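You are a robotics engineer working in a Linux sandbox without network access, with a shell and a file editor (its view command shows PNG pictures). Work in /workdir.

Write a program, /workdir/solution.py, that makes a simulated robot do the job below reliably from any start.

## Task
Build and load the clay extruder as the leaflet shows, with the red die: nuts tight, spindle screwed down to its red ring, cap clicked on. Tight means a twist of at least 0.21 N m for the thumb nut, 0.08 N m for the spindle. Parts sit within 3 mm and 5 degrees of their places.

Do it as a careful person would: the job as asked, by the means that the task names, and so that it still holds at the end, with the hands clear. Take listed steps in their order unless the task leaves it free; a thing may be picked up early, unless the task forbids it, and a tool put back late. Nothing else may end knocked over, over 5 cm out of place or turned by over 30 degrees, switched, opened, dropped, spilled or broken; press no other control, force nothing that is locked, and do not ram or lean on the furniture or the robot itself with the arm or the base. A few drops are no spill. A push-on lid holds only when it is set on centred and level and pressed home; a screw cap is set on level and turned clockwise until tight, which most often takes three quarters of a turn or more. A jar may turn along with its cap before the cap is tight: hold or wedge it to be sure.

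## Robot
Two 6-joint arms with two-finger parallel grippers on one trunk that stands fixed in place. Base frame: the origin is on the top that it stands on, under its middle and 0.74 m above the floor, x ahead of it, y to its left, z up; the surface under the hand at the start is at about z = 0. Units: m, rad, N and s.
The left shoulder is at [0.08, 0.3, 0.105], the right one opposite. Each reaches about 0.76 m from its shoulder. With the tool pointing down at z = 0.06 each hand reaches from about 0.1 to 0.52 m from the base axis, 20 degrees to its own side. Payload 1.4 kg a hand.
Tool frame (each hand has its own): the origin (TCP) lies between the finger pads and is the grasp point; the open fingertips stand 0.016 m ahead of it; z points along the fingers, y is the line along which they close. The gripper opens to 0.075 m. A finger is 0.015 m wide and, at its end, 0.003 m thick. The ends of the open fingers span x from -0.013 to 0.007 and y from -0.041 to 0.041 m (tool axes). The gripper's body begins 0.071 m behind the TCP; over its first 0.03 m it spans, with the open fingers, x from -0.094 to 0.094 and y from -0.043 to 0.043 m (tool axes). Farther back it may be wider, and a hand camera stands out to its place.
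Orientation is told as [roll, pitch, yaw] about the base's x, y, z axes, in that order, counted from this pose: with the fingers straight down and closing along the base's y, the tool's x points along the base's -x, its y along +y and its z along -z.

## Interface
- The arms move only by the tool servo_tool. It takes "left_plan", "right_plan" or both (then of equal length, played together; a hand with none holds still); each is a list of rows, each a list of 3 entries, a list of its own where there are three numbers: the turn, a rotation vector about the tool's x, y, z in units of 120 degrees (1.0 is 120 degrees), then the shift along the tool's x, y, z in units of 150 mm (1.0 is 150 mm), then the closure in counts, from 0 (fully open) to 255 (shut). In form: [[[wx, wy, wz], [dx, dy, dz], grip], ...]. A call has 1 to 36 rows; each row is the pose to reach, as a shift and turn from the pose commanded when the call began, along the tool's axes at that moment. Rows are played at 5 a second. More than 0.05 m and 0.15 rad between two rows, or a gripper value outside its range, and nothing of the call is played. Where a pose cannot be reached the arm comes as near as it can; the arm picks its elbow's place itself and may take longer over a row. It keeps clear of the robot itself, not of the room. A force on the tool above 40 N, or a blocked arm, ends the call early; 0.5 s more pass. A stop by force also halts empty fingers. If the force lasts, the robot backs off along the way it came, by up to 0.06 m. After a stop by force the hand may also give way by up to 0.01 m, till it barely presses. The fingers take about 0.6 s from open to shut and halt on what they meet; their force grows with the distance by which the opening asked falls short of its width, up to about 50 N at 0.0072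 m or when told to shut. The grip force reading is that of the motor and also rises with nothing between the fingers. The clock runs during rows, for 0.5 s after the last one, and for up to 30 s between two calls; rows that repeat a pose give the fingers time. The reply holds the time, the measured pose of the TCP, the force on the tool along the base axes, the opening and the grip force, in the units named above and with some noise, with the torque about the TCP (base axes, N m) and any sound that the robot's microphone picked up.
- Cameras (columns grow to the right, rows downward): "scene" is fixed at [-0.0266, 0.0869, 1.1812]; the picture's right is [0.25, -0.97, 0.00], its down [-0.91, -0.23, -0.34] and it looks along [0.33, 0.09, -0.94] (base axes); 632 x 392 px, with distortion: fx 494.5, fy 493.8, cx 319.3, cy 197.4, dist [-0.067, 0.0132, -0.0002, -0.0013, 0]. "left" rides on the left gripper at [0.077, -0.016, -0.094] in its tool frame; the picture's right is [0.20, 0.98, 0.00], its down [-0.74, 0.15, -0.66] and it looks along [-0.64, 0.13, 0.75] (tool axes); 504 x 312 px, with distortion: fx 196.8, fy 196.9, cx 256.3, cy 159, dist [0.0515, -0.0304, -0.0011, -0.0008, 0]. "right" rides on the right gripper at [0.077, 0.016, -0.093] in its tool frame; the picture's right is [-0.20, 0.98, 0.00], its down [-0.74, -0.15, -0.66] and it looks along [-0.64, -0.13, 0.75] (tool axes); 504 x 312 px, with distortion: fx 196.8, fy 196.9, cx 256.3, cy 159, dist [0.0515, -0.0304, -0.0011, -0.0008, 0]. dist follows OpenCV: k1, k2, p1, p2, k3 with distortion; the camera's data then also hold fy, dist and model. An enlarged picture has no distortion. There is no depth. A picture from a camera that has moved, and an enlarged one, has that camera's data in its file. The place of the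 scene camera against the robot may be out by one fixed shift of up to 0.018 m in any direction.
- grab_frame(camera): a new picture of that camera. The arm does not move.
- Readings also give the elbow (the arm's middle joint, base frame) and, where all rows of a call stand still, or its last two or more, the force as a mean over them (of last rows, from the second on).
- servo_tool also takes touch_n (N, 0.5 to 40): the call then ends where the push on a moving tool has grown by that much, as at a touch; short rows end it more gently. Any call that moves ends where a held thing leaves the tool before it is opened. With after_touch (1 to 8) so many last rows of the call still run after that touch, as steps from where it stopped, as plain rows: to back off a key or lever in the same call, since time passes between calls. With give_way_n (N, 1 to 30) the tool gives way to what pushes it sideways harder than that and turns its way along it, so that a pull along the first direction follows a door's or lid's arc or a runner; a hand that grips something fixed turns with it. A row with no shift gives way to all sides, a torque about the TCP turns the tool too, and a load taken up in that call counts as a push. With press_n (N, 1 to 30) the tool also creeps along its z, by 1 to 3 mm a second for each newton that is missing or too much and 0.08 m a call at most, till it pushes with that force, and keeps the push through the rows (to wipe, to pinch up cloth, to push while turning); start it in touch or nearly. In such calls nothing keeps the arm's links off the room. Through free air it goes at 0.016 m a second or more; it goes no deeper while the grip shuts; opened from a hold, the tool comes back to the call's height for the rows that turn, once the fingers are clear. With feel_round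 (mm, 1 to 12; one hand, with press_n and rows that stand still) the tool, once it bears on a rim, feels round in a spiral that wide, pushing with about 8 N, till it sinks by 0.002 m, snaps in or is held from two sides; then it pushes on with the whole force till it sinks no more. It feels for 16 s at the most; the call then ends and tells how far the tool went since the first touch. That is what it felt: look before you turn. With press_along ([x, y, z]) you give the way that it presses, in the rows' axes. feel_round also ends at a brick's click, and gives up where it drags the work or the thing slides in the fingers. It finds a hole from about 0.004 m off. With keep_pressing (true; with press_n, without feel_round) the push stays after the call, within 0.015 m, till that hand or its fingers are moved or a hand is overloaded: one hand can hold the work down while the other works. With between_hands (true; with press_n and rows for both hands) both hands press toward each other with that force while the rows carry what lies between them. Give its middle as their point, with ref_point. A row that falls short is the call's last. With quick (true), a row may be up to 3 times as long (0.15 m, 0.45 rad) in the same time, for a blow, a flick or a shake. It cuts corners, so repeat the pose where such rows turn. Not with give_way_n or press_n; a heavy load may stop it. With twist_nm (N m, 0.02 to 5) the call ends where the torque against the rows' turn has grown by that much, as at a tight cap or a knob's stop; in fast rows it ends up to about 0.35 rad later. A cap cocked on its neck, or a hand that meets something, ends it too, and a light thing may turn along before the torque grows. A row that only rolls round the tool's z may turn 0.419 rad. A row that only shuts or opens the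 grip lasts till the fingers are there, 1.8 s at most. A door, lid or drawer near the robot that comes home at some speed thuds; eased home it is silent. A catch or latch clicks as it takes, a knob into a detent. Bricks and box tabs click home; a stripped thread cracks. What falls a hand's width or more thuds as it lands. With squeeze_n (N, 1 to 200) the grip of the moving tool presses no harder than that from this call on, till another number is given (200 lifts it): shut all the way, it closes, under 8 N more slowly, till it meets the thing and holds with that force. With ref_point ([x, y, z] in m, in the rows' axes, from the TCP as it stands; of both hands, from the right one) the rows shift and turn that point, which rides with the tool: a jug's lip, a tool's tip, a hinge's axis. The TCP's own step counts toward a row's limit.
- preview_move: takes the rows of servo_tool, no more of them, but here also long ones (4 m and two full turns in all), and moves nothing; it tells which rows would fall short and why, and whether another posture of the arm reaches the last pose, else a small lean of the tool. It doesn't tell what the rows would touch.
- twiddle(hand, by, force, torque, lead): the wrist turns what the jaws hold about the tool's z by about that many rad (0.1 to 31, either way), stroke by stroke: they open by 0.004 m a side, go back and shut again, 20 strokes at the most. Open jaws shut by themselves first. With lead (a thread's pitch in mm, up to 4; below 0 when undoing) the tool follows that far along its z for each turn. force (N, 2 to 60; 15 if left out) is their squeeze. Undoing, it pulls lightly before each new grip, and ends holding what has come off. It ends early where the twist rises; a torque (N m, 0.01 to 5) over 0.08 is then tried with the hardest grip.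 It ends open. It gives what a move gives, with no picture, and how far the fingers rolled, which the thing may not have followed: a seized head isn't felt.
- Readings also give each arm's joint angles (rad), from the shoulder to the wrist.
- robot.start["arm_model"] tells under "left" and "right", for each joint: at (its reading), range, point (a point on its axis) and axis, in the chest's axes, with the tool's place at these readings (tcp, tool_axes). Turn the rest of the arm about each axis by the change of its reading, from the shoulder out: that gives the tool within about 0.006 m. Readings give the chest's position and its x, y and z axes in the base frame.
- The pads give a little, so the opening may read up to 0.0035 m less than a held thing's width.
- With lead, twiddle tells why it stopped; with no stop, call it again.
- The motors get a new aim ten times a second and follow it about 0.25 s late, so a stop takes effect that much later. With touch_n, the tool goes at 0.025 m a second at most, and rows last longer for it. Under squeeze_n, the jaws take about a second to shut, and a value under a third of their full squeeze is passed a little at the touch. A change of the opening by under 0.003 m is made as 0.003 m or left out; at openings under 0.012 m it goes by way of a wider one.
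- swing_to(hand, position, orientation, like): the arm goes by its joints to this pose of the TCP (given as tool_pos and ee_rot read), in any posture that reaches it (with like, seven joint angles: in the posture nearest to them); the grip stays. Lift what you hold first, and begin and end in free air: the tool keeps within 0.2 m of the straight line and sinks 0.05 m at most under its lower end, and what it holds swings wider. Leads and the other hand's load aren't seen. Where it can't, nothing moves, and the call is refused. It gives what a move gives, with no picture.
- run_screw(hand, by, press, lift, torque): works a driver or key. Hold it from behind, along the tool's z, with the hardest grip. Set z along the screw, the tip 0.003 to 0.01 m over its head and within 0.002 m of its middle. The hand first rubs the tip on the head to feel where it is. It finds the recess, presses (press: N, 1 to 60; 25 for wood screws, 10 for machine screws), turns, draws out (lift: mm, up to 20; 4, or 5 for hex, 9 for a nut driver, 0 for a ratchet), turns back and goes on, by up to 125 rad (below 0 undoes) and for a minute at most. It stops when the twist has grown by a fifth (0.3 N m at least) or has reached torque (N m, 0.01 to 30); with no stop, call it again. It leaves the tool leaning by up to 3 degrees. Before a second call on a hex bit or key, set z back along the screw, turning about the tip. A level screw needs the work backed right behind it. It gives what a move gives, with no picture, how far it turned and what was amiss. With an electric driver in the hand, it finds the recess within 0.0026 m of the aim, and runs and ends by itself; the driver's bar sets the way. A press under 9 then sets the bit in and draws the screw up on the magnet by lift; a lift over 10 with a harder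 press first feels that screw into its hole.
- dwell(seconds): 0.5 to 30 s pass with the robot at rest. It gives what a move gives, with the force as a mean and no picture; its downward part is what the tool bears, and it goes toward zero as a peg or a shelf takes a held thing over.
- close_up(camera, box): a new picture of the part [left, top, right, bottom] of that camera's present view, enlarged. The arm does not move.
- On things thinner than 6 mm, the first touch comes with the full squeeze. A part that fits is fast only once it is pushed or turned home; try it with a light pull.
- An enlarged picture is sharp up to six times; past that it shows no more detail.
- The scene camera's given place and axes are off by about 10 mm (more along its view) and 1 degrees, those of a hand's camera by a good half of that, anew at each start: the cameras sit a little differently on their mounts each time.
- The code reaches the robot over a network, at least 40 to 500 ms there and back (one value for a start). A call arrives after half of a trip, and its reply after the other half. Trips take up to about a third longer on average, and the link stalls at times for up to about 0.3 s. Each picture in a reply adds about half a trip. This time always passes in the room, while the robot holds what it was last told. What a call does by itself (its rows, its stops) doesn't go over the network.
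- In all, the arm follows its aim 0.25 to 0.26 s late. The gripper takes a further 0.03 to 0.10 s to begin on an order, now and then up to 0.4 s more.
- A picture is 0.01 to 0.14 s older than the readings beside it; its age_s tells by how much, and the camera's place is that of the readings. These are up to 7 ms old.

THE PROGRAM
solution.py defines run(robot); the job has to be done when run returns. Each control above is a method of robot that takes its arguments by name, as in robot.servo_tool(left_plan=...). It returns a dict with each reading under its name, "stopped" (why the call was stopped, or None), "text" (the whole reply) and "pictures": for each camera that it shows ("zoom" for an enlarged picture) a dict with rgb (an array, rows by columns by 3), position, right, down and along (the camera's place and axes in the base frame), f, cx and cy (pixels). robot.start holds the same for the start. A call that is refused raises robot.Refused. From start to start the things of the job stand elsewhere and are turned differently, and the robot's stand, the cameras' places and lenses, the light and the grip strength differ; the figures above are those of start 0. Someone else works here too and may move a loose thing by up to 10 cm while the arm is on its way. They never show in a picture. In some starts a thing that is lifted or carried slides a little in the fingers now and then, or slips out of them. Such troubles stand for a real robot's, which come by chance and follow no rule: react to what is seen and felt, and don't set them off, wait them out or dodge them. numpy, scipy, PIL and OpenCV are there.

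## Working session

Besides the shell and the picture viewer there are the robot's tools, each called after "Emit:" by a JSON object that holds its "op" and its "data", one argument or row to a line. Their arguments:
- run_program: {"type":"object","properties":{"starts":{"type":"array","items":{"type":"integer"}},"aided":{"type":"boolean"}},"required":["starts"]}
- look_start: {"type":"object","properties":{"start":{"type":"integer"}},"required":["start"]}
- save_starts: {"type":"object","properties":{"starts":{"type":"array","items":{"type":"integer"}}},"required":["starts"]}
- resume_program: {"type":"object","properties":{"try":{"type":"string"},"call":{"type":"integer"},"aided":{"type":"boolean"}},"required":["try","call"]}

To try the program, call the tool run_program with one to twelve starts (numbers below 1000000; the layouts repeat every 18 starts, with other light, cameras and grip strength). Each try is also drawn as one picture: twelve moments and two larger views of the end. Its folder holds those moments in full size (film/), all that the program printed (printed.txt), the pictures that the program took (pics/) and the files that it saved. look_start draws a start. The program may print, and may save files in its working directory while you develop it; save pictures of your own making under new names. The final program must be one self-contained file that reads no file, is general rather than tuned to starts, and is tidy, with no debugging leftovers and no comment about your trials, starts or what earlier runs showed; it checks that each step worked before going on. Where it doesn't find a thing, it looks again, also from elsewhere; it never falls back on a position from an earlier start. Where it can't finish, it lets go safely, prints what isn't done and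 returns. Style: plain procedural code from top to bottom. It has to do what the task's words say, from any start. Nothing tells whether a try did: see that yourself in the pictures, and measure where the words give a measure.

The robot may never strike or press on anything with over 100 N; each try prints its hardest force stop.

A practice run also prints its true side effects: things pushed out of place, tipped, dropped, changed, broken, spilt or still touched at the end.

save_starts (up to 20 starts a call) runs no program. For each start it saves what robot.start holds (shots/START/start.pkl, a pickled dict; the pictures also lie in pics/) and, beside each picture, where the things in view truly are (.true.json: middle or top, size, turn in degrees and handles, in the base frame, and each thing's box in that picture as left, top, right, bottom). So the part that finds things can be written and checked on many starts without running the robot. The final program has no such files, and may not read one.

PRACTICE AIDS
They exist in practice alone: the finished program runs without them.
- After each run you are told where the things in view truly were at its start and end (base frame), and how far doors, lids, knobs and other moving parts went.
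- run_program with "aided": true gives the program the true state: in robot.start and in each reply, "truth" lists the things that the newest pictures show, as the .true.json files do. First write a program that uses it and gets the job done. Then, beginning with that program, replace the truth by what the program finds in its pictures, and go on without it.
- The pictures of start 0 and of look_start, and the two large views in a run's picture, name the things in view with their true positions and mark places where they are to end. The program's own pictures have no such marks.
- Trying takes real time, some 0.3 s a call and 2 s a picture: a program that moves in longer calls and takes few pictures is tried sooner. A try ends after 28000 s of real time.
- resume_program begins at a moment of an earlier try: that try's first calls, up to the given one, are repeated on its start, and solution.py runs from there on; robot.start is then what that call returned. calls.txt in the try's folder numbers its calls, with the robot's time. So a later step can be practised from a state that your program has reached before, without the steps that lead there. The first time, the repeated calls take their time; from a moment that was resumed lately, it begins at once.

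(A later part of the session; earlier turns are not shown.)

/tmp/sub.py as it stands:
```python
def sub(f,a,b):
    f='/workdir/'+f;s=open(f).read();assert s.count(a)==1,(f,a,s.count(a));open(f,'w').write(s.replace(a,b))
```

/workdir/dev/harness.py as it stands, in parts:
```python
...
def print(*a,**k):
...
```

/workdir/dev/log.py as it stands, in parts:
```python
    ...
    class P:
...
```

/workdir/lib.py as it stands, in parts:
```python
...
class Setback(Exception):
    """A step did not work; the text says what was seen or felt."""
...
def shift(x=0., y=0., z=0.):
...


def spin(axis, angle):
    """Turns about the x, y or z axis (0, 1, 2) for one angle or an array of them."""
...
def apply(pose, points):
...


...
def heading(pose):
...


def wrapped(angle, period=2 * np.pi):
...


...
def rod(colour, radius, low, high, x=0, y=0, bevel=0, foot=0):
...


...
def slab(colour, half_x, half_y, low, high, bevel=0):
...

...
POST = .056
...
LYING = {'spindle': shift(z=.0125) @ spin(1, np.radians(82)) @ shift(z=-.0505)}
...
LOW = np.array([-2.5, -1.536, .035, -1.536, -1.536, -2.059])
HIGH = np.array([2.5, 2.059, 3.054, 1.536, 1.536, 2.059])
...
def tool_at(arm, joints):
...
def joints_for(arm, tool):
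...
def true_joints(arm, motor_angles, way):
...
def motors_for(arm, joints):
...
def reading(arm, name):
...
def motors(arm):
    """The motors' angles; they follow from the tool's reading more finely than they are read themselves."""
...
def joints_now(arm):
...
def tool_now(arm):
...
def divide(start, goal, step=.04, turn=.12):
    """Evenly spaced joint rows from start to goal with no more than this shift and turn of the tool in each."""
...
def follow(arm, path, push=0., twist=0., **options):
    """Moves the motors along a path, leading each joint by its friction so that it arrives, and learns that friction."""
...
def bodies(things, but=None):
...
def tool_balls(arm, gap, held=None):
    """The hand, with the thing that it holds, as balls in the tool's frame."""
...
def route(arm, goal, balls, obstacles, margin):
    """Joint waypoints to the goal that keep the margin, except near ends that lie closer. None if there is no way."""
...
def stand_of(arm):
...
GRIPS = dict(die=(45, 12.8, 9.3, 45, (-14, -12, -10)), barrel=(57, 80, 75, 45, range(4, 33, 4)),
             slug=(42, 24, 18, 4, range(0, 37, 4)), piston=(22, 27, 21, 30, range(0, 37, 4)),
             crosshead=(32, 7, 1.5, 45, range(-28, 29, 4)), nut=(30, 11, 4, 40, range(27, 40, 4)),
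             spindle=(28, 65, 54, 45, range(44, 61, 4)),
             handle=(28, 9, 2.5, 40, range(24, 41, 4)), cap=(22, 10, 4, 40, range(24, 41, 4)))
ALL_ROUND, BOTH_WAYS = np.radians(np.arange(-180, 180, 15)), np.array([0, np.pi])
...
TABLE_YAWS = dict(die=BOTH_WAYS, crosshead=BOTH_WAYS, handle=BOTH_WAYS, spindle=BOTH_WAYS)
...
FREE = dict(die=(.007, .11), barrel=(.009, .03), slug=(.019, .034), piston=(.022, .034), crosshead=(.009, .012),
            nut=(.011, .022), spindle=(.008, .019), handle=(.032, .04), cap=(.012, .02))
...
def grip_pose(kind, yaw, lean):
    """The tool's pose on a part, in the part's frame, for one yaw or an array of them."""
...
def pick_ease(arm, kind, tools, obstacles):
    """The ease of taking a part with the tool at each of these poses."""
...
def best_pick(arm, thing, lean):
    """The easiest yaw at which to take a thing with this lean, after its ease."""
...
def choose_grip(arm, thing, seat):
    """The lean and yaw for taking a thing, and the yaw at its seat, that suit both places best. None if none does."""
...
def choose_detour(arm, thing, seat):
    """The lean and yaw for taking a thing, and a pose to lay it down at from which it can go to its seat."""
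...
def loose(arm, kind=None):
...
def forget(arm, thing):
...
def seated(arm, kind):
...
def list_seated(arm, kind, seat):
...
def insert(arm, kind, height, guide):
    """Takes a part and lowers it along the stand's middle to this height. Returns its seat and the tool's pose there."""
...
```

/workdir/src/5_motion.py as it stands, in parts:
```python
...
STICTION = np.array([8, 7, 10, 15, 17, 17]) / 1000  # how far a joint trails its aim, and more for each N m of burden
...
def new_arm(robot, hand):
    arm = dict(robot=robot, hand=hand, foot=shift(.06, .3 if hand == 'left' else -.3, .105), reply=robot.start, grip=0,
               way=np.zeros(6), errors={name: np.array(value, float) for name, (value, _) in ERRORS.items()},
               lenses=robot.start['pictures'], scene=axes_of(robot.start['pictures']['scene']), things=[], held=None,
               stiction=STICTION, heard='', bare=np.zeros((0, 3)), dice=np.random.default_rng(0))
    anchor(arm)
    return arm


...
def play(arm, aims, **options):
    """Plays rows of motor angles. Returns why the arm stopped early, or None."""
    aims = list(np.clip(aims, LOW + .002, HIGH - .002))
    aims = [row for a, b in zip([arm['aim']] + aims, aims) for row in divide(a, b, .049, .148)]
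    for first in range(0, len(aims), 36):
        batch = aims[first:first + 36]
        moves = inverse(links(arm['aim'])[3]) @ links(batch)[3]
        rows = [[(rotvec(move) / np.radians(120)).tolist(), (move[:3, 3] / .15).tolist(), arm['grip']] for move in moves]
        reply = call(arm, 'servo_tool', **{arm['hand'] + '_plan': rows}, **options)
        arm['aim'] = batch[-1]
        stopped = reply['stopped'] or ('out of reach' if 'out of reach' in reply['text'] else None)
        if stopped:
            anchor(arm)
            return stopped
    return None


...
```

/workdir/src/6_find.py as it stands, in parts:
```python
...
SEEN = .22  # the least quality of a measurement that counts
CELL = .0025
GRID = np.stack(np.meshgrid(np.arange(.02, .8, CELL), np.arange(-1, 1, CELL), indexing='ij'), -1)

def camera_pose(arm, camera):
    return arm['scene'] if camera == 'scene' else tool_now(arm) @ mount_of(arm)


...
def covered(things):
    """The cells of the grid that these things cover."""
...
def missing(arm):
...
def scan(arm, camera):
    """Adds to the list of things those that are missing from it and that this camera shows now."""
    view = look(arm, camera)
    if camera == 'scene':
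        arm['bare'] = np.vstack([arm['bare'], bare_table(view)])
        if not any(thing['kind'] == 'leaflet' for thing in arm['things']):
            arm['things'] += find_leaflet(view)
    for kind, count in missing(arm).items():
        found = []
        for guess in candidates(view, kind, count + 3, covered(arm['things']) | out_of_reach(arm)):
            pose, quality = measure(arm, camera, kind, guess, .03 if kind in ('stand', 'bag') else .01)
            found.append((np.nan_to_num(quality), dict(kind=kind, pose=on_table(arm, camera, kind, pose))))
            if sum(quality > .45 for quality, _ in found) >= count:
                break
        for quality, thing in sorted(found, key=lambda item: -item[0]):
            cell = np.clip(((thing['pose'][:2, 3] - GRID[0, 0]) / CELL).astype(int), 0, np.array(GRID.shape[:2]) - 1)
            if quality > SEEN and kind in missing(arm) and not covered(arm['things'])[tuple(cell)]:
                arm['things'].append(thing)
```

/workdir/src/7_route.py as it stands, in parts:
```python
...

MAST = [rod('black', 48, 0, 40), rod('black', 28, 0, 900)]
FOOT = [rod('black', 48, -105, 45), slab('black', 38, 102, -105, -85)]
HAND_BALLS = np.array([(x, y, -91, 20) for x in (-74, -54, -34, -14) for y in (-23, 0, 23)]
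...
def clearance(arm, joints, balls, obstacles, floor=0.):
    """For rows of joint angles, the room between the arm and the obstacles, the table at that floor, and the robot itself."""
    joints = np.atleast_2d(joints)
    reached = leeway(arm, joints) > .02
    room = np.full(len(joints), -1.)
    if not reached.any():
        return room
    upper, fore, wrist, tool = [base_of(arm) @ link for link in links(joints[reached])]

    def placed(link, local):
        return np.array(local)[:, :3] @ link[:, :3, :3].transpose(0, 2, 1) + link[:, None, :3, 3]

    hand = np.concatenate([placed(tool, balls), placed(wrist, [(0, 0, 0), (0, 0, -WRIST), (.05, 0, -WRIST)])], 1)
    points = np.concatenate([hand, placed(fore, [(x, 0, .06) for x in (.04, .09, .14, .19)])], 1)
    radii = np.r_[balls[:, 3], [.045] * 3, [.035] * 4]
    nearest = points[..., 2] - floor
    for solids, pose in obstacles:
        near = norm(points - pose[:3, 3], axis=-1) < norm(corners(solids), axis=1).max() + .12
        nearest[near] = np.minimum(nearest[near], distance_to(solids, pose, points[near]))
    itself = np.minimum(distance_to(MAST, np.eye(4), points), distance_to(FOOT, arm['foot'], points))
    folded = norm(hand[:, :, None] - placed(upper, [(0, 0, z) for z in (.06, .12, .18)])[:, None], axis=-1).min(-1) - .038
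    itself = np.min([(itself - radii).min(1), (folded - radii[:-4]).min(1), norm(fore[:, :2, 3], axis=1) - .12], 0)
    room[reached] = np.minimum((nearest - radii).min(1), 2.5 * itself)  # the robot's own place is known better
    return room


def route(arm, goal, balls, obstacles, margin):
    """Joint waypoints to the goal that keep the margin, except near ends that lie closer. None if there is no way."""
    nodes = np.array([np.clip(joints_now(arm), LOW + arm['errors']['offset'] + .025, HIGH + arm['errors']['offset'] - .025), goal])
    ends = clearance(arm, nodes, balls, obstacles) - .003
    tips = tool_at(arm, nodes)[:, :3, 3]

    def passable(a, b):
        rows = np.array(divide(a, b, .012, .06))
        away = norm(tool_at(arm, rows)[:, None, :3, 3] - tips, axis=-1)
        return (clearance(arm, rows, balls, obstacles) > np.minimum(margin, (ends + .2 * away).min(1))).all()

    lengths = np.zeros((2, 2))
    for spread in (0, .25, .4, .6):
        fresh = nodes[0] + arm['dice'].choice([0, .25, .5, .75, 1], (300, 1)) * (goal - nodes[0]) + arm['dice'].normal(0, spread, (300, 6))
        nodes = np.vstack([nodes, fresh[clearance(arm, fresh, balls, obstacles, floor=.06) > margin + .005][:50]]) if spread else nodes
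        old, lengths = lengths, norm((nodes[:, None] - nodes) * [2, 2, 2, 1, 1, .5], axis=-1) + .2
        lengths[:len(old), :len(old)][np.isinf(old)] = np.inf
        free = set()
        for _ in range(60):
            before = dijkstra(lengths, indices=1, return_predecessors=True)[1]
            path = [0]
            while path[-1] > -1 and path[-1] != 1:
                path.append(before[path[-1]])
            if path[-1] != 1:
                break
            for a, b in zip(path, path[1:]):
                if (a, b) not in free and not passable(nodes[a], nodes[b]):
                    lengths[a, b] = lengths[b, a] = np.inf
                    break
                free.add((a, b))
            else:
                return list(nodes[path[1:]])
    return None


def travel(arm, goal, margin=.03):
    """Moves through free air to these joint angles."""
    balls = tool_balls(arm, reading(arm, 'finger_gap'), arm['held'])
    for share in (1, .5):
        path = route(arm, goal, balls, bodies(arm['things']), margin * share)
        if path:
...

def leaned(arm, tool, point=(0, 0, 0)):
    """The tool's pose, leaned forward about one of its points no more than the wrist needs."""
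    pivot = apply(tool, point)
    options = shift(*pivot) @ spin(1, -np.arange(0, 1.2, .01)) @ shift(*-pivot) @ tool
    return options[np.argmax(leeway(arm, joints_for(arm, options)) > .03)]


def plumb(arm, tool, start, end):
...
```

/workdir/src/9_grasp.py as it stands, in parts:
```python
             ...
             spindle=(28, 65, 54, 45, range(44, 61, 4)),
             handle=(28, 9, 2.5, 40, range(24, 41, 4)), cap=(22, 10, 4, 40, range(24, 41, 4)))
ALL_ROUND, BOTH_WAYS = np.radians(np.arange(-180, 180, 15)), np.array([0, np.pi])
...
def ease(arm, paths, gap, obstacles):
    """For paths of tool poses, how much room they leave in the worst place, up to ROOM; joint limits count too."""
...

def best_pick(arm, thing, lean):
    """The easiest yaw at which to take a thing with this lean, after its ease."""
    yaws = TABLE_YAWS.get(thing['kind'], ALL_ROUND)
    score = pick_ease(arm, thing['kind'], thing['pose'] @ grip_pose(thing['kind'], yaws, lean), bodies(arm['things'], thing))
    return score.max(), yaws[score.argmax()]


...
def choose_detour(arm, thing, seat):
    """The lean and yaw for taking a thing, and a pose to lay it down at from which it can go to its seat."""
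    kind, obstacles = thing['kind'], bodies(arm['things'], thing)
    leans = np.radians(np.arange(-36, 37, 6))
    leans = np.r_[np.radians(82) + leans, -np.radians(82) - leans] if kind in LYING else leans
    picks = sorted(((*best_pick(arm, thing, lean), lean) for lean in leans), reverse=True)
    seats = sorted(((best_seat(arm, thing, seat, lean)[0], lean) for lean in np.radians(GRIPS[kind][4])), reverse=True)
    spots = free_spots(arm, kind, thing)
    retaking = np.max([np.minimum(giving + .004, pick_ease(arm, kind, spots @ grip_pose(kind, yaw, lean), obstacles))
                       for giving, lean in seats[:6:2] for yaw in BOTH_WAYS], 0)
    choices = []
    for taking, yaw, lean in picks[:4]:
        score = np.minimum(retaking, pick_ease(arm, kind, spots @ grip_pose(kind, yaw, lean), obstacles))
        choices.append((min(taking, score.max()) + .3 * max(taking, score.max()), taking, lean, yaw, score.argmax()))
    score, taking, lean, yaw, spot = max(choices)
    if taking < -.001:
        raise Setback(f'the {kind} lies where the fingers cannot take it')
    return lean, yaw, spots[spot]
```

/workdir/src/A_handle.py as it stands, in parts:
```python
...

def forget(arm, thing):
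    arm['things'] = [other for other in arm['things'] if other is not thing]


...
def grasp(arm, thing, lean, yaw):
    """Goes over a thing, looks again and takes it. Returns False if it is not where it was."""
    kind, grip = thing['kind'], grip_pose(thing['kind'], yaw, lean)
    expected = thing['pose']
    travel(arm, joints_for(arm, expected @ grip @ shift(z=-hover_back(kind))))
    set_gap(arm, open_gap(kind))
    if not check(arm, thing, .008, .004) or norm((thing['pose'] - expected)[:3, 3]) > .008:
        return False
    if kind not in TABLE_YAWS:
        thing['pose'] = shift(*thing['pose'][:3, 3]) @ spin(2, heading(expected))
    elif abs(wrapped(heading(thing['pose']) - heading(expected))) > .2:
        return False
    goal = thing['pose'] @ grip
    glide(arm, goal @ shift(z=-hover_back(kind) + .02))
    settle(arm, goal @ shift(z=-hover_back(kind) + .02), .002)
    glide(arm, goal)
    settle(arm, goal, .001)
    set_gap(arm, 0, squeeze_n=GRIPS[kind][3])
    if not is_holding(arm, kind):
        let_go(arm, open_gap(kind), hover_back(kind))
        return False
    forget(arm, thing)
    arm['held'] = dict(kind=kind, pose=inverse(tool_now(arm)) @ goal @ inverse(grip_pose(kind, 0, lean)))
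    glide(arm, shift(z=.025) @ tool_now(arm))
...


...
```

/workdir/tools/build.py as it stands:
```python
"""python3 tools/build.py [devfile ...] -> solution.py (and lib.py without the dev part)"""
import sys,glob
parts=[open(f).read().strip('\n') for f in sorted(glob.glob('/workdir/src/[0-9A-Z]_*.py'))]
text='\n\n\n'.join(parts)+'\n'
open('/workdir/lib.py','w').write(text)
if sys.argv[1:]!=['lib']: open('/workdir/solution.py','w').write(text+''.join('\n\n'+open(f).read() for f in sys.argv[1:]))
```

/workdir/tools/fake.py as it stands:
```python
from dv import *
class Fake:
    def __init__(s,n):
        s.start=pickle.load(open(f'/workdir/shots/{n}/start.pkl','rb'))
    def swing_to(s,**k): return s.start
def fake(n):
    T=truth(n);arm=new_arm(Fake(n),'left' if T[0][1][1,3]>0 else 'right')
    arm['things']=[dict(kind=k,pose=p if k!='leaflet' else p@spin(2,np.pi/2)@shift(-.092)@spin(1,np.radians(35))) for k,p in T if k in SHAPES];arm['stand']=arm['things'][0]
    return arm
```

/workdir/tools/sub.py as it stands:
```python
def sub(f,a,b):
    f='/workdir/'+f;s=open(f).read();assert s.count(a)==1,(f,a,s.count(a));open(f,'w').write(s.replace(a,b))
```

```bash
cd /workdir
cat > /tmp/e.py <<'E'
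import sys;sys.path.insert(0,'tools')
from sub import sub
R='src/7_route.py'
sub(R,"MAST = [rod('black', 48, 0, 40), rod('black', 28, 0, 900)]\nFOOT = [rod('black', 48, -105, 45), slab('black', 38, 102, -105, -85)]",
"MAST = [rod('black', 58, 0, 50), rod('black', 36, 0, 900)]\nFOOT = [rod('black', 48, -105, 45), rod('black', 68, -105, 18), slab('black', 43, 113, -105, -44)]\nCARRY = .05  # the height at which parts are carried over the table")
sub(R,"""    room[reached] = np.minimum((nearest - radii).min(1), 2.5 * itself)  # the robot's own place is known better
    return room
""","""    room[reached] = np.minimum((nearest - radii).min(1), 2.5 * itself)  # the robot's own place is known better
    for barred in arm['barred']:
        room[reached] = np.minimum(room[reached], .2 * (norm(joints[reached] - barred, axis=1) - .15))
    return room


def hazard(arm, joints):
    \"\"\"How badly a held part would land from here: from high up, tilted, or on other things.\"\"\"
    if not arm['held']:
        return np.zeros(joints.shape[:-1])
    kind, parts = arm['held']['kind'], tool_at(arm, joints) @ arm['held']['pose']
    tilt = np.arccos(np.clip(parts[..., 2, 2], -1, 1)) * (kind not in LYING)
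    open_table = cv2.distanceTransform(np.uint8(~covered(arm['things'])), cv2.DIST_L2, 3) * CELL
    above_things = np.clip(2 - open_table[cells_of(parts[..., :2, 3])] / .025, 0, 1)
    return np.maximum(parts[..., 2, 3] - CARRY, 0) / .025 + tilt / .1 + 3 * above_things


def waypoints(arm, start, goal, spread):
    \"\"\"Random joint angles round the way from start to goal; most of them keep a held part level and low.\"\"\"
    dice, count = arm['dice'], 300
    joints = start + dice.choice(np.linspace(0, 1, 5), (count, 1)) * (goal - start) + dice.normal(0, spread, (count, 6))
    if not arm['held']:
        return joints
    parts = tool_at(arm, joints) @ arm['held']['pose']
    if arm['held']['kind'] not in LYING:
        parts[:, :3, :3] = spin(2, np.arctan2(parts[:, 1, 0], parts[:, 0, 0]))[:, :3, :3]
    parts[:, 2, 3] = CARRY + dice.choice([0, 0, 0, .02, .05, .1, .15], count)
    return np.where(dice.random((count, 1)) < spread / 3, joints, joints_for(arm, parts @ inverse(arm['held']['pose'])))
""")
sub(R,"""    lengths = np.zeros((2, 2))
    for spread in (0, .25, .4, .6):
        fresh = nodes[0] + arm['dice'].choice([0, .25, .5, .75, 1], (300, 1)) * (goal - nodes[0]) + arm['dice'].normal(0, spread, (300, 6))
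        nodes = np.vstack([nodes, fresh[clearance(arm, fresh, balls, obstacles, floor=.06) > margin + .005][:50]]) if spread else nodes
        old, lengths = lengths, norm((nodes[:, None] - nodes) * [2, 2, 2, 1, 1, .5], axis=-1) + .2
        lengths[:len(old), :len(old)][np.isinf(old)] = np.inf
        free = set()
        for _ in range(60):
""","""    lengths, free, floor = np.zeros((2, 2)), set(), 0 if arm['held'] else .06
    for spread in (.15 if arm['held'] else 0, .25, .4, .6):
        if spread:
            fresh = np.vstack([waypoints(arm, *nodes[:2], spread * share) for share in (1, 2)])
            fresh = arm['dice'].permutation(fresh[clearance(arm, fresh, balls, obstacles, floor) > margin + .005])
            nodes = np.vstack([nodes, fresh[:60]])
        steps, old = nodes[:, None] - nodes, lengths
        risk = hazard(arm, np.array([nodes + share * steps for share in (.15, .5, .85)])).mean(0)
        lengths = norm(steps * [2, 2, 2, 1, 1, .5], axis=-1) * (1 + risk) + .2
        lengths[:len(old), :len(old)][np.isinf(old)] = np.inf
        for _ in range(150):
""")
sub(R,'''def leaned(arm, tool, point=(0, 0, 0)):
    """The tool's pose, leaned forward about one of its points no more than the wrist needs."""
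    pivot = apply(tool, point)
    options = shift(*pivot) @ spin(1, -np.arange(0, 1.2, .01)) @ shift(*-pivot) @ tool
''','''def leaned(arm, tool, point=(0, 0, 0)):
    """The tool's pose, leaned about one of its points no more than the wrist needs: ahead, or outward off to the side."""
    pivot = apply(tool, point)
    outward = np.arctan2(*(pivot - arm['foot'][:3, 3])[1::-1])
    hinge = shift(*pivot) @ spin(2, outward - np.clip(outward, -.55, .55))
    options = hinge @ spin(1, -np.arange(0, 1.2, .01)) @ inverse(hinge) @ tool
''')
F='src/6_find.py'
sub(F,'''def camera_pose(arm, camera):''','''def cells_of(places):
    """The grid's indices at these places."""
    return tuple(np.moveaxis(np.clip(((places - GRID[0, 0]) / CELL).astype(int), 0, np.array(GRID.shape[:2]) - 1), -1, 0))


def camera_pose(arm, camera):''')
sub(F,'''            cell = np.clip(((thing['pose'][:2, 3] - GRID[0, 0]) / CELL).astype(int), 0, np.array(GRID.shape[:2]) - 1)
            if quality > SEEN and kind in missing(arm) and not covered(arm['things'])[tuple(cell)]:''','''            if quality > SEEN and kind in missing(arm) and not covered(arm['things'])[cells_of(thing['pose'][:2, 3])]:''')
M='src/5_motion.py'
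sub(M,"stiction=STICTION, heard='', bare","stiction=STICTION, heard='', barred=[], bare")
sub(M,'''        stopped = reply['stopped'] or ('out of reach' if 'out of reach' in reply['text'] else None)
        if stopped:
''','''        stopped = reply['stopped'] or ('out of reach' if 'out of reach' in reply['text'] else None)
        if stopped == 'out of reach':
            failed = min(norm(np.array(batch) - motors(arm), axis=1).argmin() + 2, len(batch) - 1)
            arm['barred'].append(true_joints(arm, batch[failed], 0))
        if stopped:
''')
E
python3 /tmp/e.py && python3 tools/build.py lib && cat tools/dv.py && ls tools
```

```text
import sys,json,glob,pickle,time;sys.path.insert(0,'/workdir')
from lib import *
np.set_printoptions(precision=2,suppress=True,linewidth=190)
def draw(view,fits,scale=2,text=''):
    im=cv2.resize(view['smooth'].astype(np.uint8),None,fx=scale,fy=scale,interpolation=cv2.INTER_CUBIC)
    for f in fits:
        if 'points' not in f: continue
        for p,g in zip(pixels(view,apply(f['pose'],f['points'])),f['good']):
            cv2.circle(im,tuple(int(round((x+.5)*scale-.5)) for x in p),1,(0,255,0) if g else (255,0,255),-1)
    cv2.putText(im,text+' '+' '.join('%.2f/%d'%(f['score'],f['count']) for f in fits),(4,16),cv2.FONT_HERSHEY_SIMPLEX,.5,(255,255,0),1)
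    return im
def sheet(ims,cols=3,out='/tmp/m.png'):
    h=max(i.shape[0] for i in ims);w=max(i.shape[1] for i in ims)
    W=np.zeros((h*((len(ims)+cols-1)//cols),w*min(cols,len(ims)),3),np.uint8)
    for k,i in enumerate(ims): W[h*(k//cols):,w*(k%cols):][:i.shape[0],:i.shape[1]]=i
    cv2.imwrite(out,W[:,:,::-1])
def loadpic(f):
    p=json.load(open(f[:-4]+'.json'));p['rgb']=cv2.imread(f)[:,:,::-1];return p
NAME={'strap die':'die','extruder barrel':'barrel','clay slug':'slug','piston':'piston','crosshead':'crosshead','wing handle':'handle','thumb nut':'nut','spindle':'spindle','lock cap':'cap','coil die':'green die','star die':'yellow die','spindle block':'block','bagged clay':'bag'}
def truth(s):
    T={}
    for f in glob.glob(f'/workdir/shots/{s%18}/pics/*.true.json'):
        for t in json.load(open(f))['things']: T[(t['name'],tuple(t['centre']))]=t
    T=list(T.values());y=[t for t in T if t['name']=='spindle block'][0]['centre'][1]+.2
    out=[('stand',shift(.36,y))]
    for t in T:
        k=NAME.get(t['name'],t['name']);a=np.radians(t['yaw'])+(np.pi/2 if k in('spindle','die') else 0)
        out.append((k,shift(*t['centre'][:2])@spin(2,a)@LYING.get(k,np.eye(4))))
    return out
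def state(p): return pickle.load(open('/workdir/runs/'+p,'rb'))
def off(T,G): return np.r_[(T-G)[:3,3]*1e3,np.degrees(rotvec(T@inverse(G)))].round(1)
build.py
bundle.py
dv.py
fake.py
fr.py
mont.py
mv.py
show.sh
sub.py
```

```bash
cd /workdir && cat > tools/plan.py <<'E'
import sys;sys.path.insert(0,'tools')
from fake import *
import lib
SEQ=[('die',.052),('barrel',.062),('slug',.131),('slug',.131),('piston',.128),('crosshead',.19),('nut',.189),('nut',.189),('spindle',.1775),('handle',.2385),('cap',.258)]
for n in map(int,sys.argv[1:]):
    arm=fake(n);S=stand_of(arm);out=[]
    g=GRID[::8,::8].reshape(-1,2);arm['bare']=np.c_[g,0*g[:,0]][(g[:,0]>.1)&(g[:,0]<.55)&(abs(g[:,1])<.66)]
    for kind,z in SEQ:
        seat=S@shift(0,{0:POST,1:-POST}[len(seated(arm,'nut'))] if kind=='nut' else 0,z)
        if kind=='crosshead': seat=seat@spin(1,-.22)@spin(2,np.pi/2)
        th=loose(arm,kind)[0];c=choose_grip(arm,th,seat);tag=kind[:4]
        if not c:
            try: lean,yaw,spot=choose_detour(arm,th,seat)
            except Setback as e: out.append(tag+' FAIL');forget(arm,th);continue
            tag+='*(%.0f)'%(1e3*best_pick(arm,th,lean)[0]);th['pose']=spot;c=choose_grip(arm,th,seat)
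            if not c: out.append(tag+' FAIL2');forget(arm,th);continue
        lean,yaw,sy=c;forget(arm,th);arm['held']=dict(kind=kind,pose=inverse(grip_pose(kind,0,lean)))
        q0=joints_for(arm,shift(z=.025)@th['pose']@grip_pose(kind,yaw,lean));q1=joints_for(arm,leaned(arm,shift(z=FREE[kind][1])@seat@grip_pose(kind,sy,lean)))
        lib.joints_now=lambda a:q0
        t=time.time()
        for m in (.03,.015):
            path=route(arm,q1,tool_balls(arm,GRIPS[kind][0]/1000,arm['held']),bodies(arm['things']),m)
            if path: break
        t=time.time()-t
        if not path: out.append(tag+' NOWAY')
        else:
            rows=np.array([r for a,b in zip([q0]+path,path) for r in divide(a,b)]);P=tool_at(arm,rows)@arm['held']['pose']
            far=norm(P[:,:2,3]-S[:2,3],axis=1)>.14
            out.append('%s n%d/%d z%.0f t%.0f %.0fs%s'%(tag,len(path),len(rows),1e3*P[far,2,3].max(initial=0),np.degrees(np.arccos(P[far,2,2].min(initial=1))),t,'' if m==.03 else 'm'))
        arm['held']=None
        list_seated(arm,kind,S@shift(z=.167)@spin(2,np.pi/2) if kind=='crosshead' else seat@shift(z=-.06 if kind=='slug' else -.008 if kind=='nut' else -.012 if kind=='spindle' else 0)@spin(2,np.pi/2 if kind=='handle' else 0))
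    print(n,' | '.join(out),flush=True)
E
(python3 tools/plan.py 1 3 5 & python3 tools/plan.py 0 7 8; wait)
```

```text
1 die*(12) n4/27 z82 t7 20sm | barr n8/40 z100 t3 1s | slug n3/14 z81 t3 1s | slug n6/23 z100 t1 2s | pist n4/15 z99 t0 1s | cros n4/21 z222 t17 1s | nut*(12) n5/16 z200 t0 0s | nut n3/18 z206 t1 1s | spin*(11) n3/39 z229 t78 2s | hand*(9) n4/26 z146 t7 1s | cap n5/23 z215 t2 1s
0 die*(11) n4/28 z64 t6 15sm | barr n4/23 z79 t2 1s | slug n2/15 z0 t0 0s | slug n3/8 z100 t0 6sm | pist n3/20 z83 t4 8sm | cros n5/35 z75 t0 22sm | nut n4/23 z124 t1 1s | nut n3/13 z200 t0 0s | spin*(11) n5/36 z164 t78 2s | hand*(10) n4/40 z281 t23 10s | cap n3/16 z237 t2 1s
3 die n3/31 z52 t2 14sm | barr n2/15 z82 t0 9sm | slug n3/14 z164 t24 7sm | slug n3/15 z208 t30 1s | pist n3/17 z38 t0 8sm | cros n3/33 z198 t25 14sm | nut n2/15 z203 t1 1s | nut n3/16 z142 t1 0s | spin*(12) n3/24 z98 t77 13sm | hand FAIL | cap n3/16 z279 t40 3s
7 die n2/18 z132 t6 12sm | barr n3/16 z60 t1 0s | slug n4/14 z0 t0 1s | slug n5/24 z140 t0 13sm | pist n3/17 z205 t31 9sm | cros n4/23 z158 t13 1s | nut n3/12 z112 t0 1s | nut n3/11 z200 t0 0s | spin n3/26 z135 t82 0s | hand*(11) n3/17 z257 t17 2s | cap n4/23 z340 t20 1s
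5 die n3/35 z68 t3 14sm | barr n3/14 z65 t0 1s | slug n6/26 z65 t0 6sm | slug n3/18 z50 t1 2s | pist NOWAY | cros n3/14 z271 t40 1s | nut n3/11 z111 t1 0s | nut n3/16 z0 t0 0s | spin n4/37 z87 t78 1s | hand*(8) n3/23 z327 t31 2s | cap n3/20 z249 t1 1s
8 die n4/27 z50 t1 21sm | barr n4/21 z86 t0 3s | slug n3/12 z74 t0 8sm | slug n3/12 z141 t10 2s | pist n3/13 z149 t14 12sm | cros n5/45 z232 t24 6s | nut n3/12 z200 t1 0s | nut n3/13 z176 t0 0s | spin*(2) n4/37 z88 t80 3s | hand FAIL | cap n2/13 z200 t1 1s/workdir/lib.py:561: RuntimeWarning: invalid value encountered in cast
  return tuple(np.moveaxis(np.clip(((places - GRID[0, 0]) / CELL).astype(int), 0, np.array(GRID.shape[:2]) - 1), -1, 0))
```

```bash
cd /workdir && cat > /tmp/a.py <<'E'
import sys;sys.path.insert(0,'tools')
from fake import *
import lib
for n in range(18):
    arm=fake(n);out=[]
    order=['die','barrel','slug','slug','piston','crosshead','nut','nut','spindle','handle','cap']
    for kind in order:
        th=loose(arm,kind)[0]
        leans=np.radians(np.arange(-36,37,6));leans=np.r_[np.radians(82)+leans,-np.radians(82)-leans] if kind in LYING else leans
        b=max((best_pick(arm,th,l)[0],l) for l in leans)
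        if b[0]<.007: out.append('%s %.1f lean %.0f at %s yaw %.0f'%(kind,b[0]*1e3,np.degrees(b[1]),((th['pose']-arm['foot'])[:2,3]*1e3).round(),np.degrees(heading(th['pose']))))
        forget(arm,th)
    print(n,arm['hand'],out)
E
python3 /tmp/a.py
```

```text
0 left []
1 right []
2 left ['spindle 6.6 lean -70 at [ 448. -301.] yaw 139']
3 right ['handle -4.9 lean 36 at [230. -13.] yaw 88']Traceback (most recent call last):
  File "/tmp/a.py", line 8, in <module>
    th=loose(arm,kind)[0]
       ~~~~~~~~~~~~~~~^^^
IndexError: list index out of range
```

```bash
cd /workdir && cat > /tmp/a.py <<'E'
import sys;sys.path.insert(0,'tools')
from fake import *
import lib
SEQ=[('die',.052),('barrel',.062),('slug',.07),('slug',.1),('piston',.128),('crosshead',.167),('nut',.181),('nut',.181),('spindle',.1655),('handle',.2385),('cap',.258)]
for n in range(18):
    arm=fake(n);out=[];S=stand_of(arm)
    for kind,z in SEQ:
        seat=S@shift(0,{0:POST,1:-POST}[len(seated(arm,'nut'))] if kind=='nut' else 0,z)@spin(2,np.pi/2)
        if loose(arm,kind):
            th=loose(arm,kind)[0]
            leans=np.radians(np.arange(-36,37,6));leans=np.r_[np.radians(82)+leans,-np.radians(82)-leans] if kind in LYING else leans
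            b=max((best_pick(arm,th,l)[0],l) for l in leans)
            if b[0]<.007:
                out.append('%s %.1f lean %.0f at %s yaw %.0f'%(kind,b[0]*1e3,np.degrees(b[1]),((th['pose']-arm['foot'])[:2,3]*1e3).round(),np.degrees(heading(th['pose']))))
                if kind=='handle':
                    TABLE_YAWS['handle']=np.radians([-30,-15,0,15,30,150,165,180,195,210]);b=max((*best_pick(arm,th,l),l) for l in leans);out.append('%.1f %.0f %.0f'%(b[0]*1e3,*np.degrees(b[1:])));TABLE_YAWS['handle']=BOTH_WAYS
            forget(arm,th)
        else: out.append('no '+kind)
        list_seated(arm,kind,seat)
    print(n,arm['hand'],out)
E
python3 /tmp/a.py
```

```text
0 left []
1 right []
2 left ['spindle 6.6 lean -70 at [ 448. -301.] yaw 139']
3 right ['handle -4.9 lean 36 at [230. -13.] yaw 88', '-2.9 30 6']
4 right ['no die']
5 right []
6 left ['handle -6.8 lean 0 at [157.  24.] yaw 25', '10.3 15 12']
7 left []
8 left ['slug 6.6 lean -6 at [377. -14.] yaw 17', 'spindle 2.4 lean 88 at [ 300. -184.] yaw 17', 'handle -2.6 lean -6 at [144. -70.] yaw 149', '10.4 210 6']
9 right []
10 right ['handle -7.2 lean -6 at [137.  59.] yaw 7', '10.3 -15 12']
11 left []
12 right []
13 left []
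14 left []
15 right []
16 right []
17 left []
```

```bash
cd /workdir && cat > /tmp/b.py <<'E'
import sys;sys.path.insert(0,'tools')
from fake import *
SEQ=[('die',.052),('barrel',.062),('slug',.07),('slug',.1),('piston',.128),('crosshead',.167),('nut',.181),('nut',.181),('spindle',.1655)]
arm=fake(3);S=stand_of(arm)
th=loose(arm,'handle')[0];print(th['pose'][:3,3],[(t['kind'],(t['pose'][:2,3]*1e3).round()) for t in arm['things'] if norm((t['pose']-th['pose'])[:2,3])<.15])
def table():
  for yaw in (-45,-30,-15,0,15,30,45,135,150,165,180,195,210,225):
    print(yaw,[round(1e3*pick_ease(arm,'handle',(th['pose']@grip_pose('handle',np.radians([yaw]),np.radians(l))),bodies(arm['things'],th))[0]) for l in range(-48,49,12)])
table()
for kind,z in SEQ:
    seat=S@shift(0,{0:POST,1:-POST}[len(seated(arm,'nut'))] if kind=='nut' else 0,z)@spin(2,np.pi/2)
    forget(arm,loose(arm,kind)[0]);list_seated(arm,kind,seat)
table()
E
python3 /tmp/b.py
```

```text
[ 0.29 -0.31  0.  ] [('stand', array([ 360., -300.])), ('handle', array([ 290., -313.])), ('nut', array([ 216., -382.])), ('yellow die', array([ 255., -170.]))]
-45 [-19, -2, -40, -35, -12, -8, -3, -2, -3]
-30 [-7, -28, -25, -31, -23, -8, -11, -4, -5]
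-15 [-19, -17, -18, -34, -28, -9, -20, -5, -5]
0 [-19, -17, -18, -23, -24, -5, -29, -5, -30]
15 [-14, -5, -5, -7, -15, -6, -7, -29, -50]
30 [-14, -5, -5, -5, -5, -13, -32, -50, -66]
45 [-4, -3, -4, -7, -22, -39, -54, -68, -80]
135 [-9, -3, -4, -4, -17, -35, -51, -65, -78]
150 [-20, -5, -5, -5, -16, -9, -28, -46, -64]
165 [-18, -5, -5, -5, -14, -11, -3, -25, -47]
180 [-14, -14, -13, -9, -24, -12, -20, -32, -26]
195 [-18, -17, -14, -14, -34, -13, -10, -14, -14]
210 [-9, -17, -18, -14, -44, -12, -4, -4, -14]
225 [-20, -3, -26, -30, -40, -11, -3, -3, -4]
-45 [-19, -2, -49, -50, -42, -39, -13, -2, -3]
-30 [-7, -28, -37, -41, -42, -37, -22, -4, -5]
-15 [-19, -17, -18, -44, -42, -35, -31, -11, -5]
0 [-19, -17, -18, -38, -42, -36, -40, -5, -30]
15 [-14, -5, -5, -22, -32, -38, -7, -29, -50]
30 [-14, -5, -5, -5, -22, -13, -32, -50, -66]
45 [-4, -3, -4, -7, -22, -39, -54, -68, -80]
135 [-3, -3, -14, -29, -17, -35, -51, -65, -78]
150 [-5, -5, -10, -14, -18, -9, -28, -46, -64]
165 [-5, -5, -5, -5, -28, -38, -3, -25, -47]
180 [-14, -14, -13, -9, -38, -37, -41, -44, -26]
195 [-18, -17, -14, -14, -45, -36, -30, -26, -14]
210 [-9, -17, -18, -26, -47, -35, -20, -7, -14]
225 [-20, -3, -26, -46, -45, -34, -15, -4, -4]
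```

```bash
cd /workdir && cat > /tmp/e.py <<'E'
import sys;sys.path.insert(0,'tools')
from sub import sub
R='src/7_route.py'
s=open(R).read()
a=s.index('def route(');b=s.index('def leaned(')
s=s[:a]+'''def route(arm, goal, balls, obstacles, margin):
    """Joint waypoints to the goal that keep the margin, except near ends that lie closer. None if there is no way."""
    ends = np.array([np.clip(joints_now(arm), LOW + arm['errors']['offset'] + .025, HIGH + arm['errors']['offset'] - .025), goal])
    room, tools = clearance(arm, ends, balls, obstacles) - .003, tool_at(arm, ends)

    def clear(rows, floor=0.):
        away = norm(tool_at(arm, rows)[:, None, :3, 3] - tools[:, :3, 3], axis=-1)
        return clearance(arm, rows, balls, obstacles, floor) > np.minimum(margin, (room + .15 * away).min(1))

    exits = joints_for(arm, np.array([leaned(arm, shift(z=up) @ tool @ shift(z=-back)) for tool in tools
                                      for up, back in ((.025, 0), (.06, 0), (.1, 0), (0, .05), (0, .1))]))
    nodes, lengths, free = np.vstack([ends, exits[clear(exits)]]), np.zeros((2, 2)), set()
    for spread in (.15 if arm['held'] else 0, .25, .4, .6):
        if spread:
            fresh = np.vstack([waypoints(arm, *ends, spread * share) for share in (1, 2)])
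            nodes = np.vstack([nodes, arm['dice'].permutation(fresh[clear(fresh, .01 if arm['held'] else .06)])[:60]])
        steps, old = nodes[:, None] - nodes, lengths
        risk = hazard(arm, np.array([nodes + share * steps for share in (.15, .5, .85)])).mean(0)
        lengths = norm(steps * [2, 2, 2, 1, 1, .5], axis=-1) * (1 + risk) + .2
        lengths[:len(old), :len(old)][np.isinf(old)] = np.inf
        for _ in range(150):
            before = dijkstra(lengths, indices=1, return_predecessors=True)[1]
            path = [0]
            while path[-1] > -1 and path[-1] != 1:
                path.append(before[path[-1]])
            if path[-1] != 1:
                break
            for a, b in zip(path, path[1:]):
                if (a, b) not in free and not clear(np.array(divide(nodes[a], nodes[b], .012, .06))).all():
                    lengths[a, b] = lengths[b, a] = np.inf
                    break
                free.add((a, b))
            else:
                return list(nodes[path[1:]])
    return None


def travel(arm, goal, margin=.025):
    """Moves through free air to these joint angles."""
    balls = tool_balls(arm, reading(arm, 'finger_gap'), arm['held'])
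    for share in (1, .5, .3):
        path = route(arm, goal, balls, bodies(arm['things']), margin * share)
        if path:
            aims = [motors(arm)] + list(motors_for(arm, np.array(path)))
            stopped = follow(arm, [row for a, b in zip(aims, aims[1:]) for row in divide(a, b)])
            if stopped:
                raise Setback(f'the arm was stopped on its way ({stopped})')
            return
    raise Setback('there is no clear way for the arm')


'''+s[b:]
open(R,'w').write(s)
G='src/9_grasp.py'
sub(G,"handle=(28, 9, 2.5, 40, range(24, 41, 4))","handle=(28, 12.5, 7.5, 40, range(24, 41, 4))")
sub(G,'''def best_pick(arm, thing, lean):
    """The easiest yaw at which to take a thing with this lean, after its ease."""
    yaws = TABLE_YAWS.get(thing['kind'], ALL_ROUND)
''','''def best_pick(arm, thing, lean, skews=(0,)):
    """The easiest yaw at which to take a thing with this lean, after its ease."""
    yaws = np.add.outer(skews, TABLE_YAWS.get(thing['kind'], ALL_ROUND)).ravel()
''')
sub(G,"    picks = sorted(((*best_pick(arm, thing, lean), lean) for lean in leans), reverse=True)\n",
"    skews = np.radians([0, -15, 15, -30, 30] if kind == 'handle' else [0])\n    picks = sorted(((*best_pick(arm, thing, lean, skews), lean) for lean in leans), reverse=True)\n")
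A='src/A_handle.py'
sub(A,"pose=inverse(tool_now(arm)) @ goal @ inverse(grip_pose(kind, 0, lean)))","pose=inverse(tool_now(arm)) @ goal @ inverse(grip_pose(kind, skew, lean)))")
sub(A,"    forget(arm, thing)\n    arm['held'] = dict(","    forget(arm, thing)\n    skew = wrapped(yaw, np.pi) if kind in TABLE_YAWS else 0\n    arm['held'] = dict(")
sub('tools/plan.py',"th=loose(arm,kind)[0];","\n        if not loose(arm,kind): continue\n        th=loose(arm,kind)[0];")
sub('tools/plan.py',"(.03,.015)","(.025,.0125,.0075)")
sub('tools/plan.py',"'' if m==.03 else 'm'","'' if m==.025 else 'm' if m>.01 else 'mm'")
E
python3 /tmp/e.py && python3 tools/build.py lib && (python3 tools/plan.py 1 3 5 6 & python3 tools/plan.py 0 7 8 10; wait)
```

```text
0 die*(11) n4/18 z63 t3 21smm | barr n4/9 z67 t0 1s | slug n4/14 z0 t0 1s | slug n3/10 z115 t1 1s | pist n3/15 z96 t0 3s | cros n4/34 z100 t0 2s | nut n2/16 z162 t0 1s | nut n2/11 z192 t0 1s | spin*(11) n3/20 z87 t78 1s | hand*(11) n3/16 z201 t11 1s | cap n3/17 z200 t1 1s
1 die*(12) n4/23 z108 t15 13sm | barr n4/11 z0 t0 1s | slug n3/12 z50 t0 3s | slug n4/15 z119 t0 1s | pist n3/12 z71 t0 12smm | cros n4/22 z90 t1 1s | nut*(12) n3/24 z204 t3 1s | nut n3/21 z206 t1 1s | spin*(11) n4/28 z112 t81 1s | hand*(11) n3/29 z208 t6 1s | cap n2/11 z221 t0 1s
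7 die n4/20 z116 t4 1s | barr n3/18 z45 t2 1s | slug n3/12 z50 t0 1s | slug n3/13 z97 t0 6sm | pist n3/11 z116 t1 1s | cros n4/22 z68 t0 1s | nut n3/12 z144 t1 1s | nut n3/9 z154 t4 0s | spin n3/22 z98 t80 1s | hand*(12) n4/20 z197 t27 2s | cap n4/19 z201 t2 1s
8 die n5/26 z150 t23 2s | barr n4/14 z64 t0 1s | slug n4/17 z127 t0 4s | slug n3/9 z0 t0 0s | pist n3/13 z128 t6 1s | cros n8/54 z52 t5 9s | nut n3/12 z130 t2 1s | nut n3/11 z159 t0 1s | spin*(2) n4/19 z64 t77 1s | hand*(-17) n4/24 z213 t3 0s | cap n4/17 z200 t0 1s
3 die n4/19 z47 t0 2s | barr n4/28 z60 t2 1s | slug n3/11 z114 t1 2s | slug n3/9 z98 t0 1s | pist n4/10 z76 t0 1s | cros n4/32 z110 t0 20sm | nut n3/16 z158 t1 1s | nut n4/16 z202 t1 0s | spin*(12) n4/29 z50 t78 1s | hand*(-4) n4/24 z117 t2 6s | cap n4/14 z112 t0 1s
10 die n3/17 z139 t27 1s | barr n2/8 z56 t0 0s | slug n3/9 z76 t0 5sm | slug n5/27 z106 t2 4s | pist n3/13 z140 t10 3s | cros n5/31 z176 t1 2s | nut n5/18 z150 t0 0s | nut n3/10 z156 t0 1s | spin*(11) n3/21 z92 t78 1s | hand*(-29) n2/13 z195 t1 1s | cap n4/19 z174 t1 1s
5 die n5/14 z100 t0 12sm | barr n4/12 z67 t0 1s | slug n3/19 z150 t1 2s | slug n3/14 z50 t0 1s | pist NOWAY | cros n3/9 z0 t0 1s | nut n3/11 z78 t1 0s | nut n3/11 z0 t0 0s | spin n3/31 z89 t81 0s | hand*(11) n3/26 z231 t5 1s | cap n4/14 z220 t0 1s
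6 die n3/22 z61 t4 12sm | barr n4/7 z0 t0 0s | slug n5/24 z70 t0 5s | slug n3/13 z103 t0 0s | pist n3/16 z70 t1 3s | cros n4/24 z110 t0 1s | nut n4/11 z125 t0 0s | nut n3/10 z147 t0 1s | spin*(11) n4/20 z72 t79 1s | hand*(-9) n5/33 z138 t3 2s | cap n3/18 z225 t3 1s/workdir/lib.py:561: RuntimeWarning: invalid value encountered in cast
  return tuple(np.moveaxis(np.clip(((places - GRID[0, 0]) / CELL).astype(int), 0, np.array(GRID.shape[:2]) - 1), -1, 0))
```

```bash
cd /workdir && cat > /tmp/e.py <<'E'
import sys;sys.path.insert(0,'tools')
from sub import sub
R='src/7_route.py'
sub(R,"(room + .15 * away).min(1))","(room + .2 * np.maximum(away - .035, 0)).min(1))")
sub('tools/plan.py',"if not path: out.append(tag+' NOWAY')","if not path: out.append(tag+' NOWAY %s %s %s %s'%(q0,q1,np.degrees(c),clearance(arm,np.array([q0,q1]),tool_balls(arm,.02,arm['held']),bodies(arm['things']))*1e3))")
E
python3 /tmp/e.py && python3 tools/build.py lib && (python3 tools/plan.py 1 3 5  & python3 tools/plan.py 0 7 6; wait)
```

```text
1 die*(12) n6/25 z100 t1 12s | barr n3/11 z0 t0 1s | slug n3/12 z100 t0 1s | slug n3/13 z116 t0 1s | pist n4/12 z182 t22 1s | cros n4/23 z70 t2 2s | nut*(12) n3/15 z150 t0 1s | nut n3/17 z206 t1 0s | spin*(11) n3/21 z82 t79 1s | hand*(11) n4/32 z206 t2 0s | cap n2/11 z150 t0 1s
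0 die*(11) n4/18 z63 t3 22smm | barr n4/10 z67 t0 1s | slug n3/16 z181 t24 1s | slug n3/11 z97 t0 1s | pist n3/16 z189 t29 1s | cros n4/34 z100 t0 3s | nut n3/16 z159 t0 1s | nut n2/12 z182 t0 0s | spin*(11) n3/21 z80 t81 1s | hand*(11) FAIL2 | cap n3/21 z230 t2 0s
3 die n4/18 z47 t0 1s | barr n5/26 z60 t2 1s | slug n2/11 z107 t1 1s | slug n3/9 z81 t0 1s | pist n3/11 z78 t1 1s | cros n4/35 z70 t0 3s | nut n2/14 z124 t1 1s | nut n3/16 z200 t0 0s | spin*(12) n3/28 z90 t80 1s | hand*(-4) n2/12 z224 t1 1s | cap n3/13 z160 t3 1s
7 die n4/20 z116 t4 1s | barr n2/15 z59 t2 0s | slug n4/10 z0 t0 1s | slug n4/16 z106 t4 2s | pist n3/11 z119 t0 2s | cros n5/26 z53 t0 7s | nut n3/13 z153 t1 1s | nut n3/9 z141 t0 1s | spin n3/21 z200 t80 0s | hand*(12) n2/27 z242 t9 1s | cap n4/19 z215 t2 1s
5 die n5/14 z100 t0 12sm | barr n4/13 z71 t6 1s | slug n4/24 z63 t1 1s | slug n3/11 z50 t0 6sm | pist NOWAY [0.93  nan  nan  nan 0.04 0.08] [ 0.32  0.05  1.47  1.28 -0.02 -0.06] [20.  0. 15.] [-1000.     15.1] | cros n3/9 z0 t0 1s | nut n4/14 z113 t1 0s | nut n3/12 z100 t0 0s | spin n3/30 z134 t80 2s | hand*(11) n3/21 z226 t1 0s | cap n4/17 z227 t2 1s
6 die n3/22 z61 t4 14sm | barr n2/6 z0 t0 0s | slug n3/13 z122 t0 1s | slug n2/11 z135 t0 1s | pist n4/11 z100 t0 1s | cros n4/23 z150 t0 1s | nut n4/12 z125 t0 0s | nut n2/9 z172 t0 0s | spin*(11) n4/25 z87 t76 1s | hand*(-9) n3/23 z178 t4 1s | cap n3/19 z226 t3 1s/workdir/lib.py:561: RuntimeWarning: invalid value encountered in cast
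  return tuple(np.moveaxis(np.clip(((places - GRID[0, 0]) / CELL).astype(int), 0, np.array(GRID.shape[:2]) - 1), -1, 0))
```

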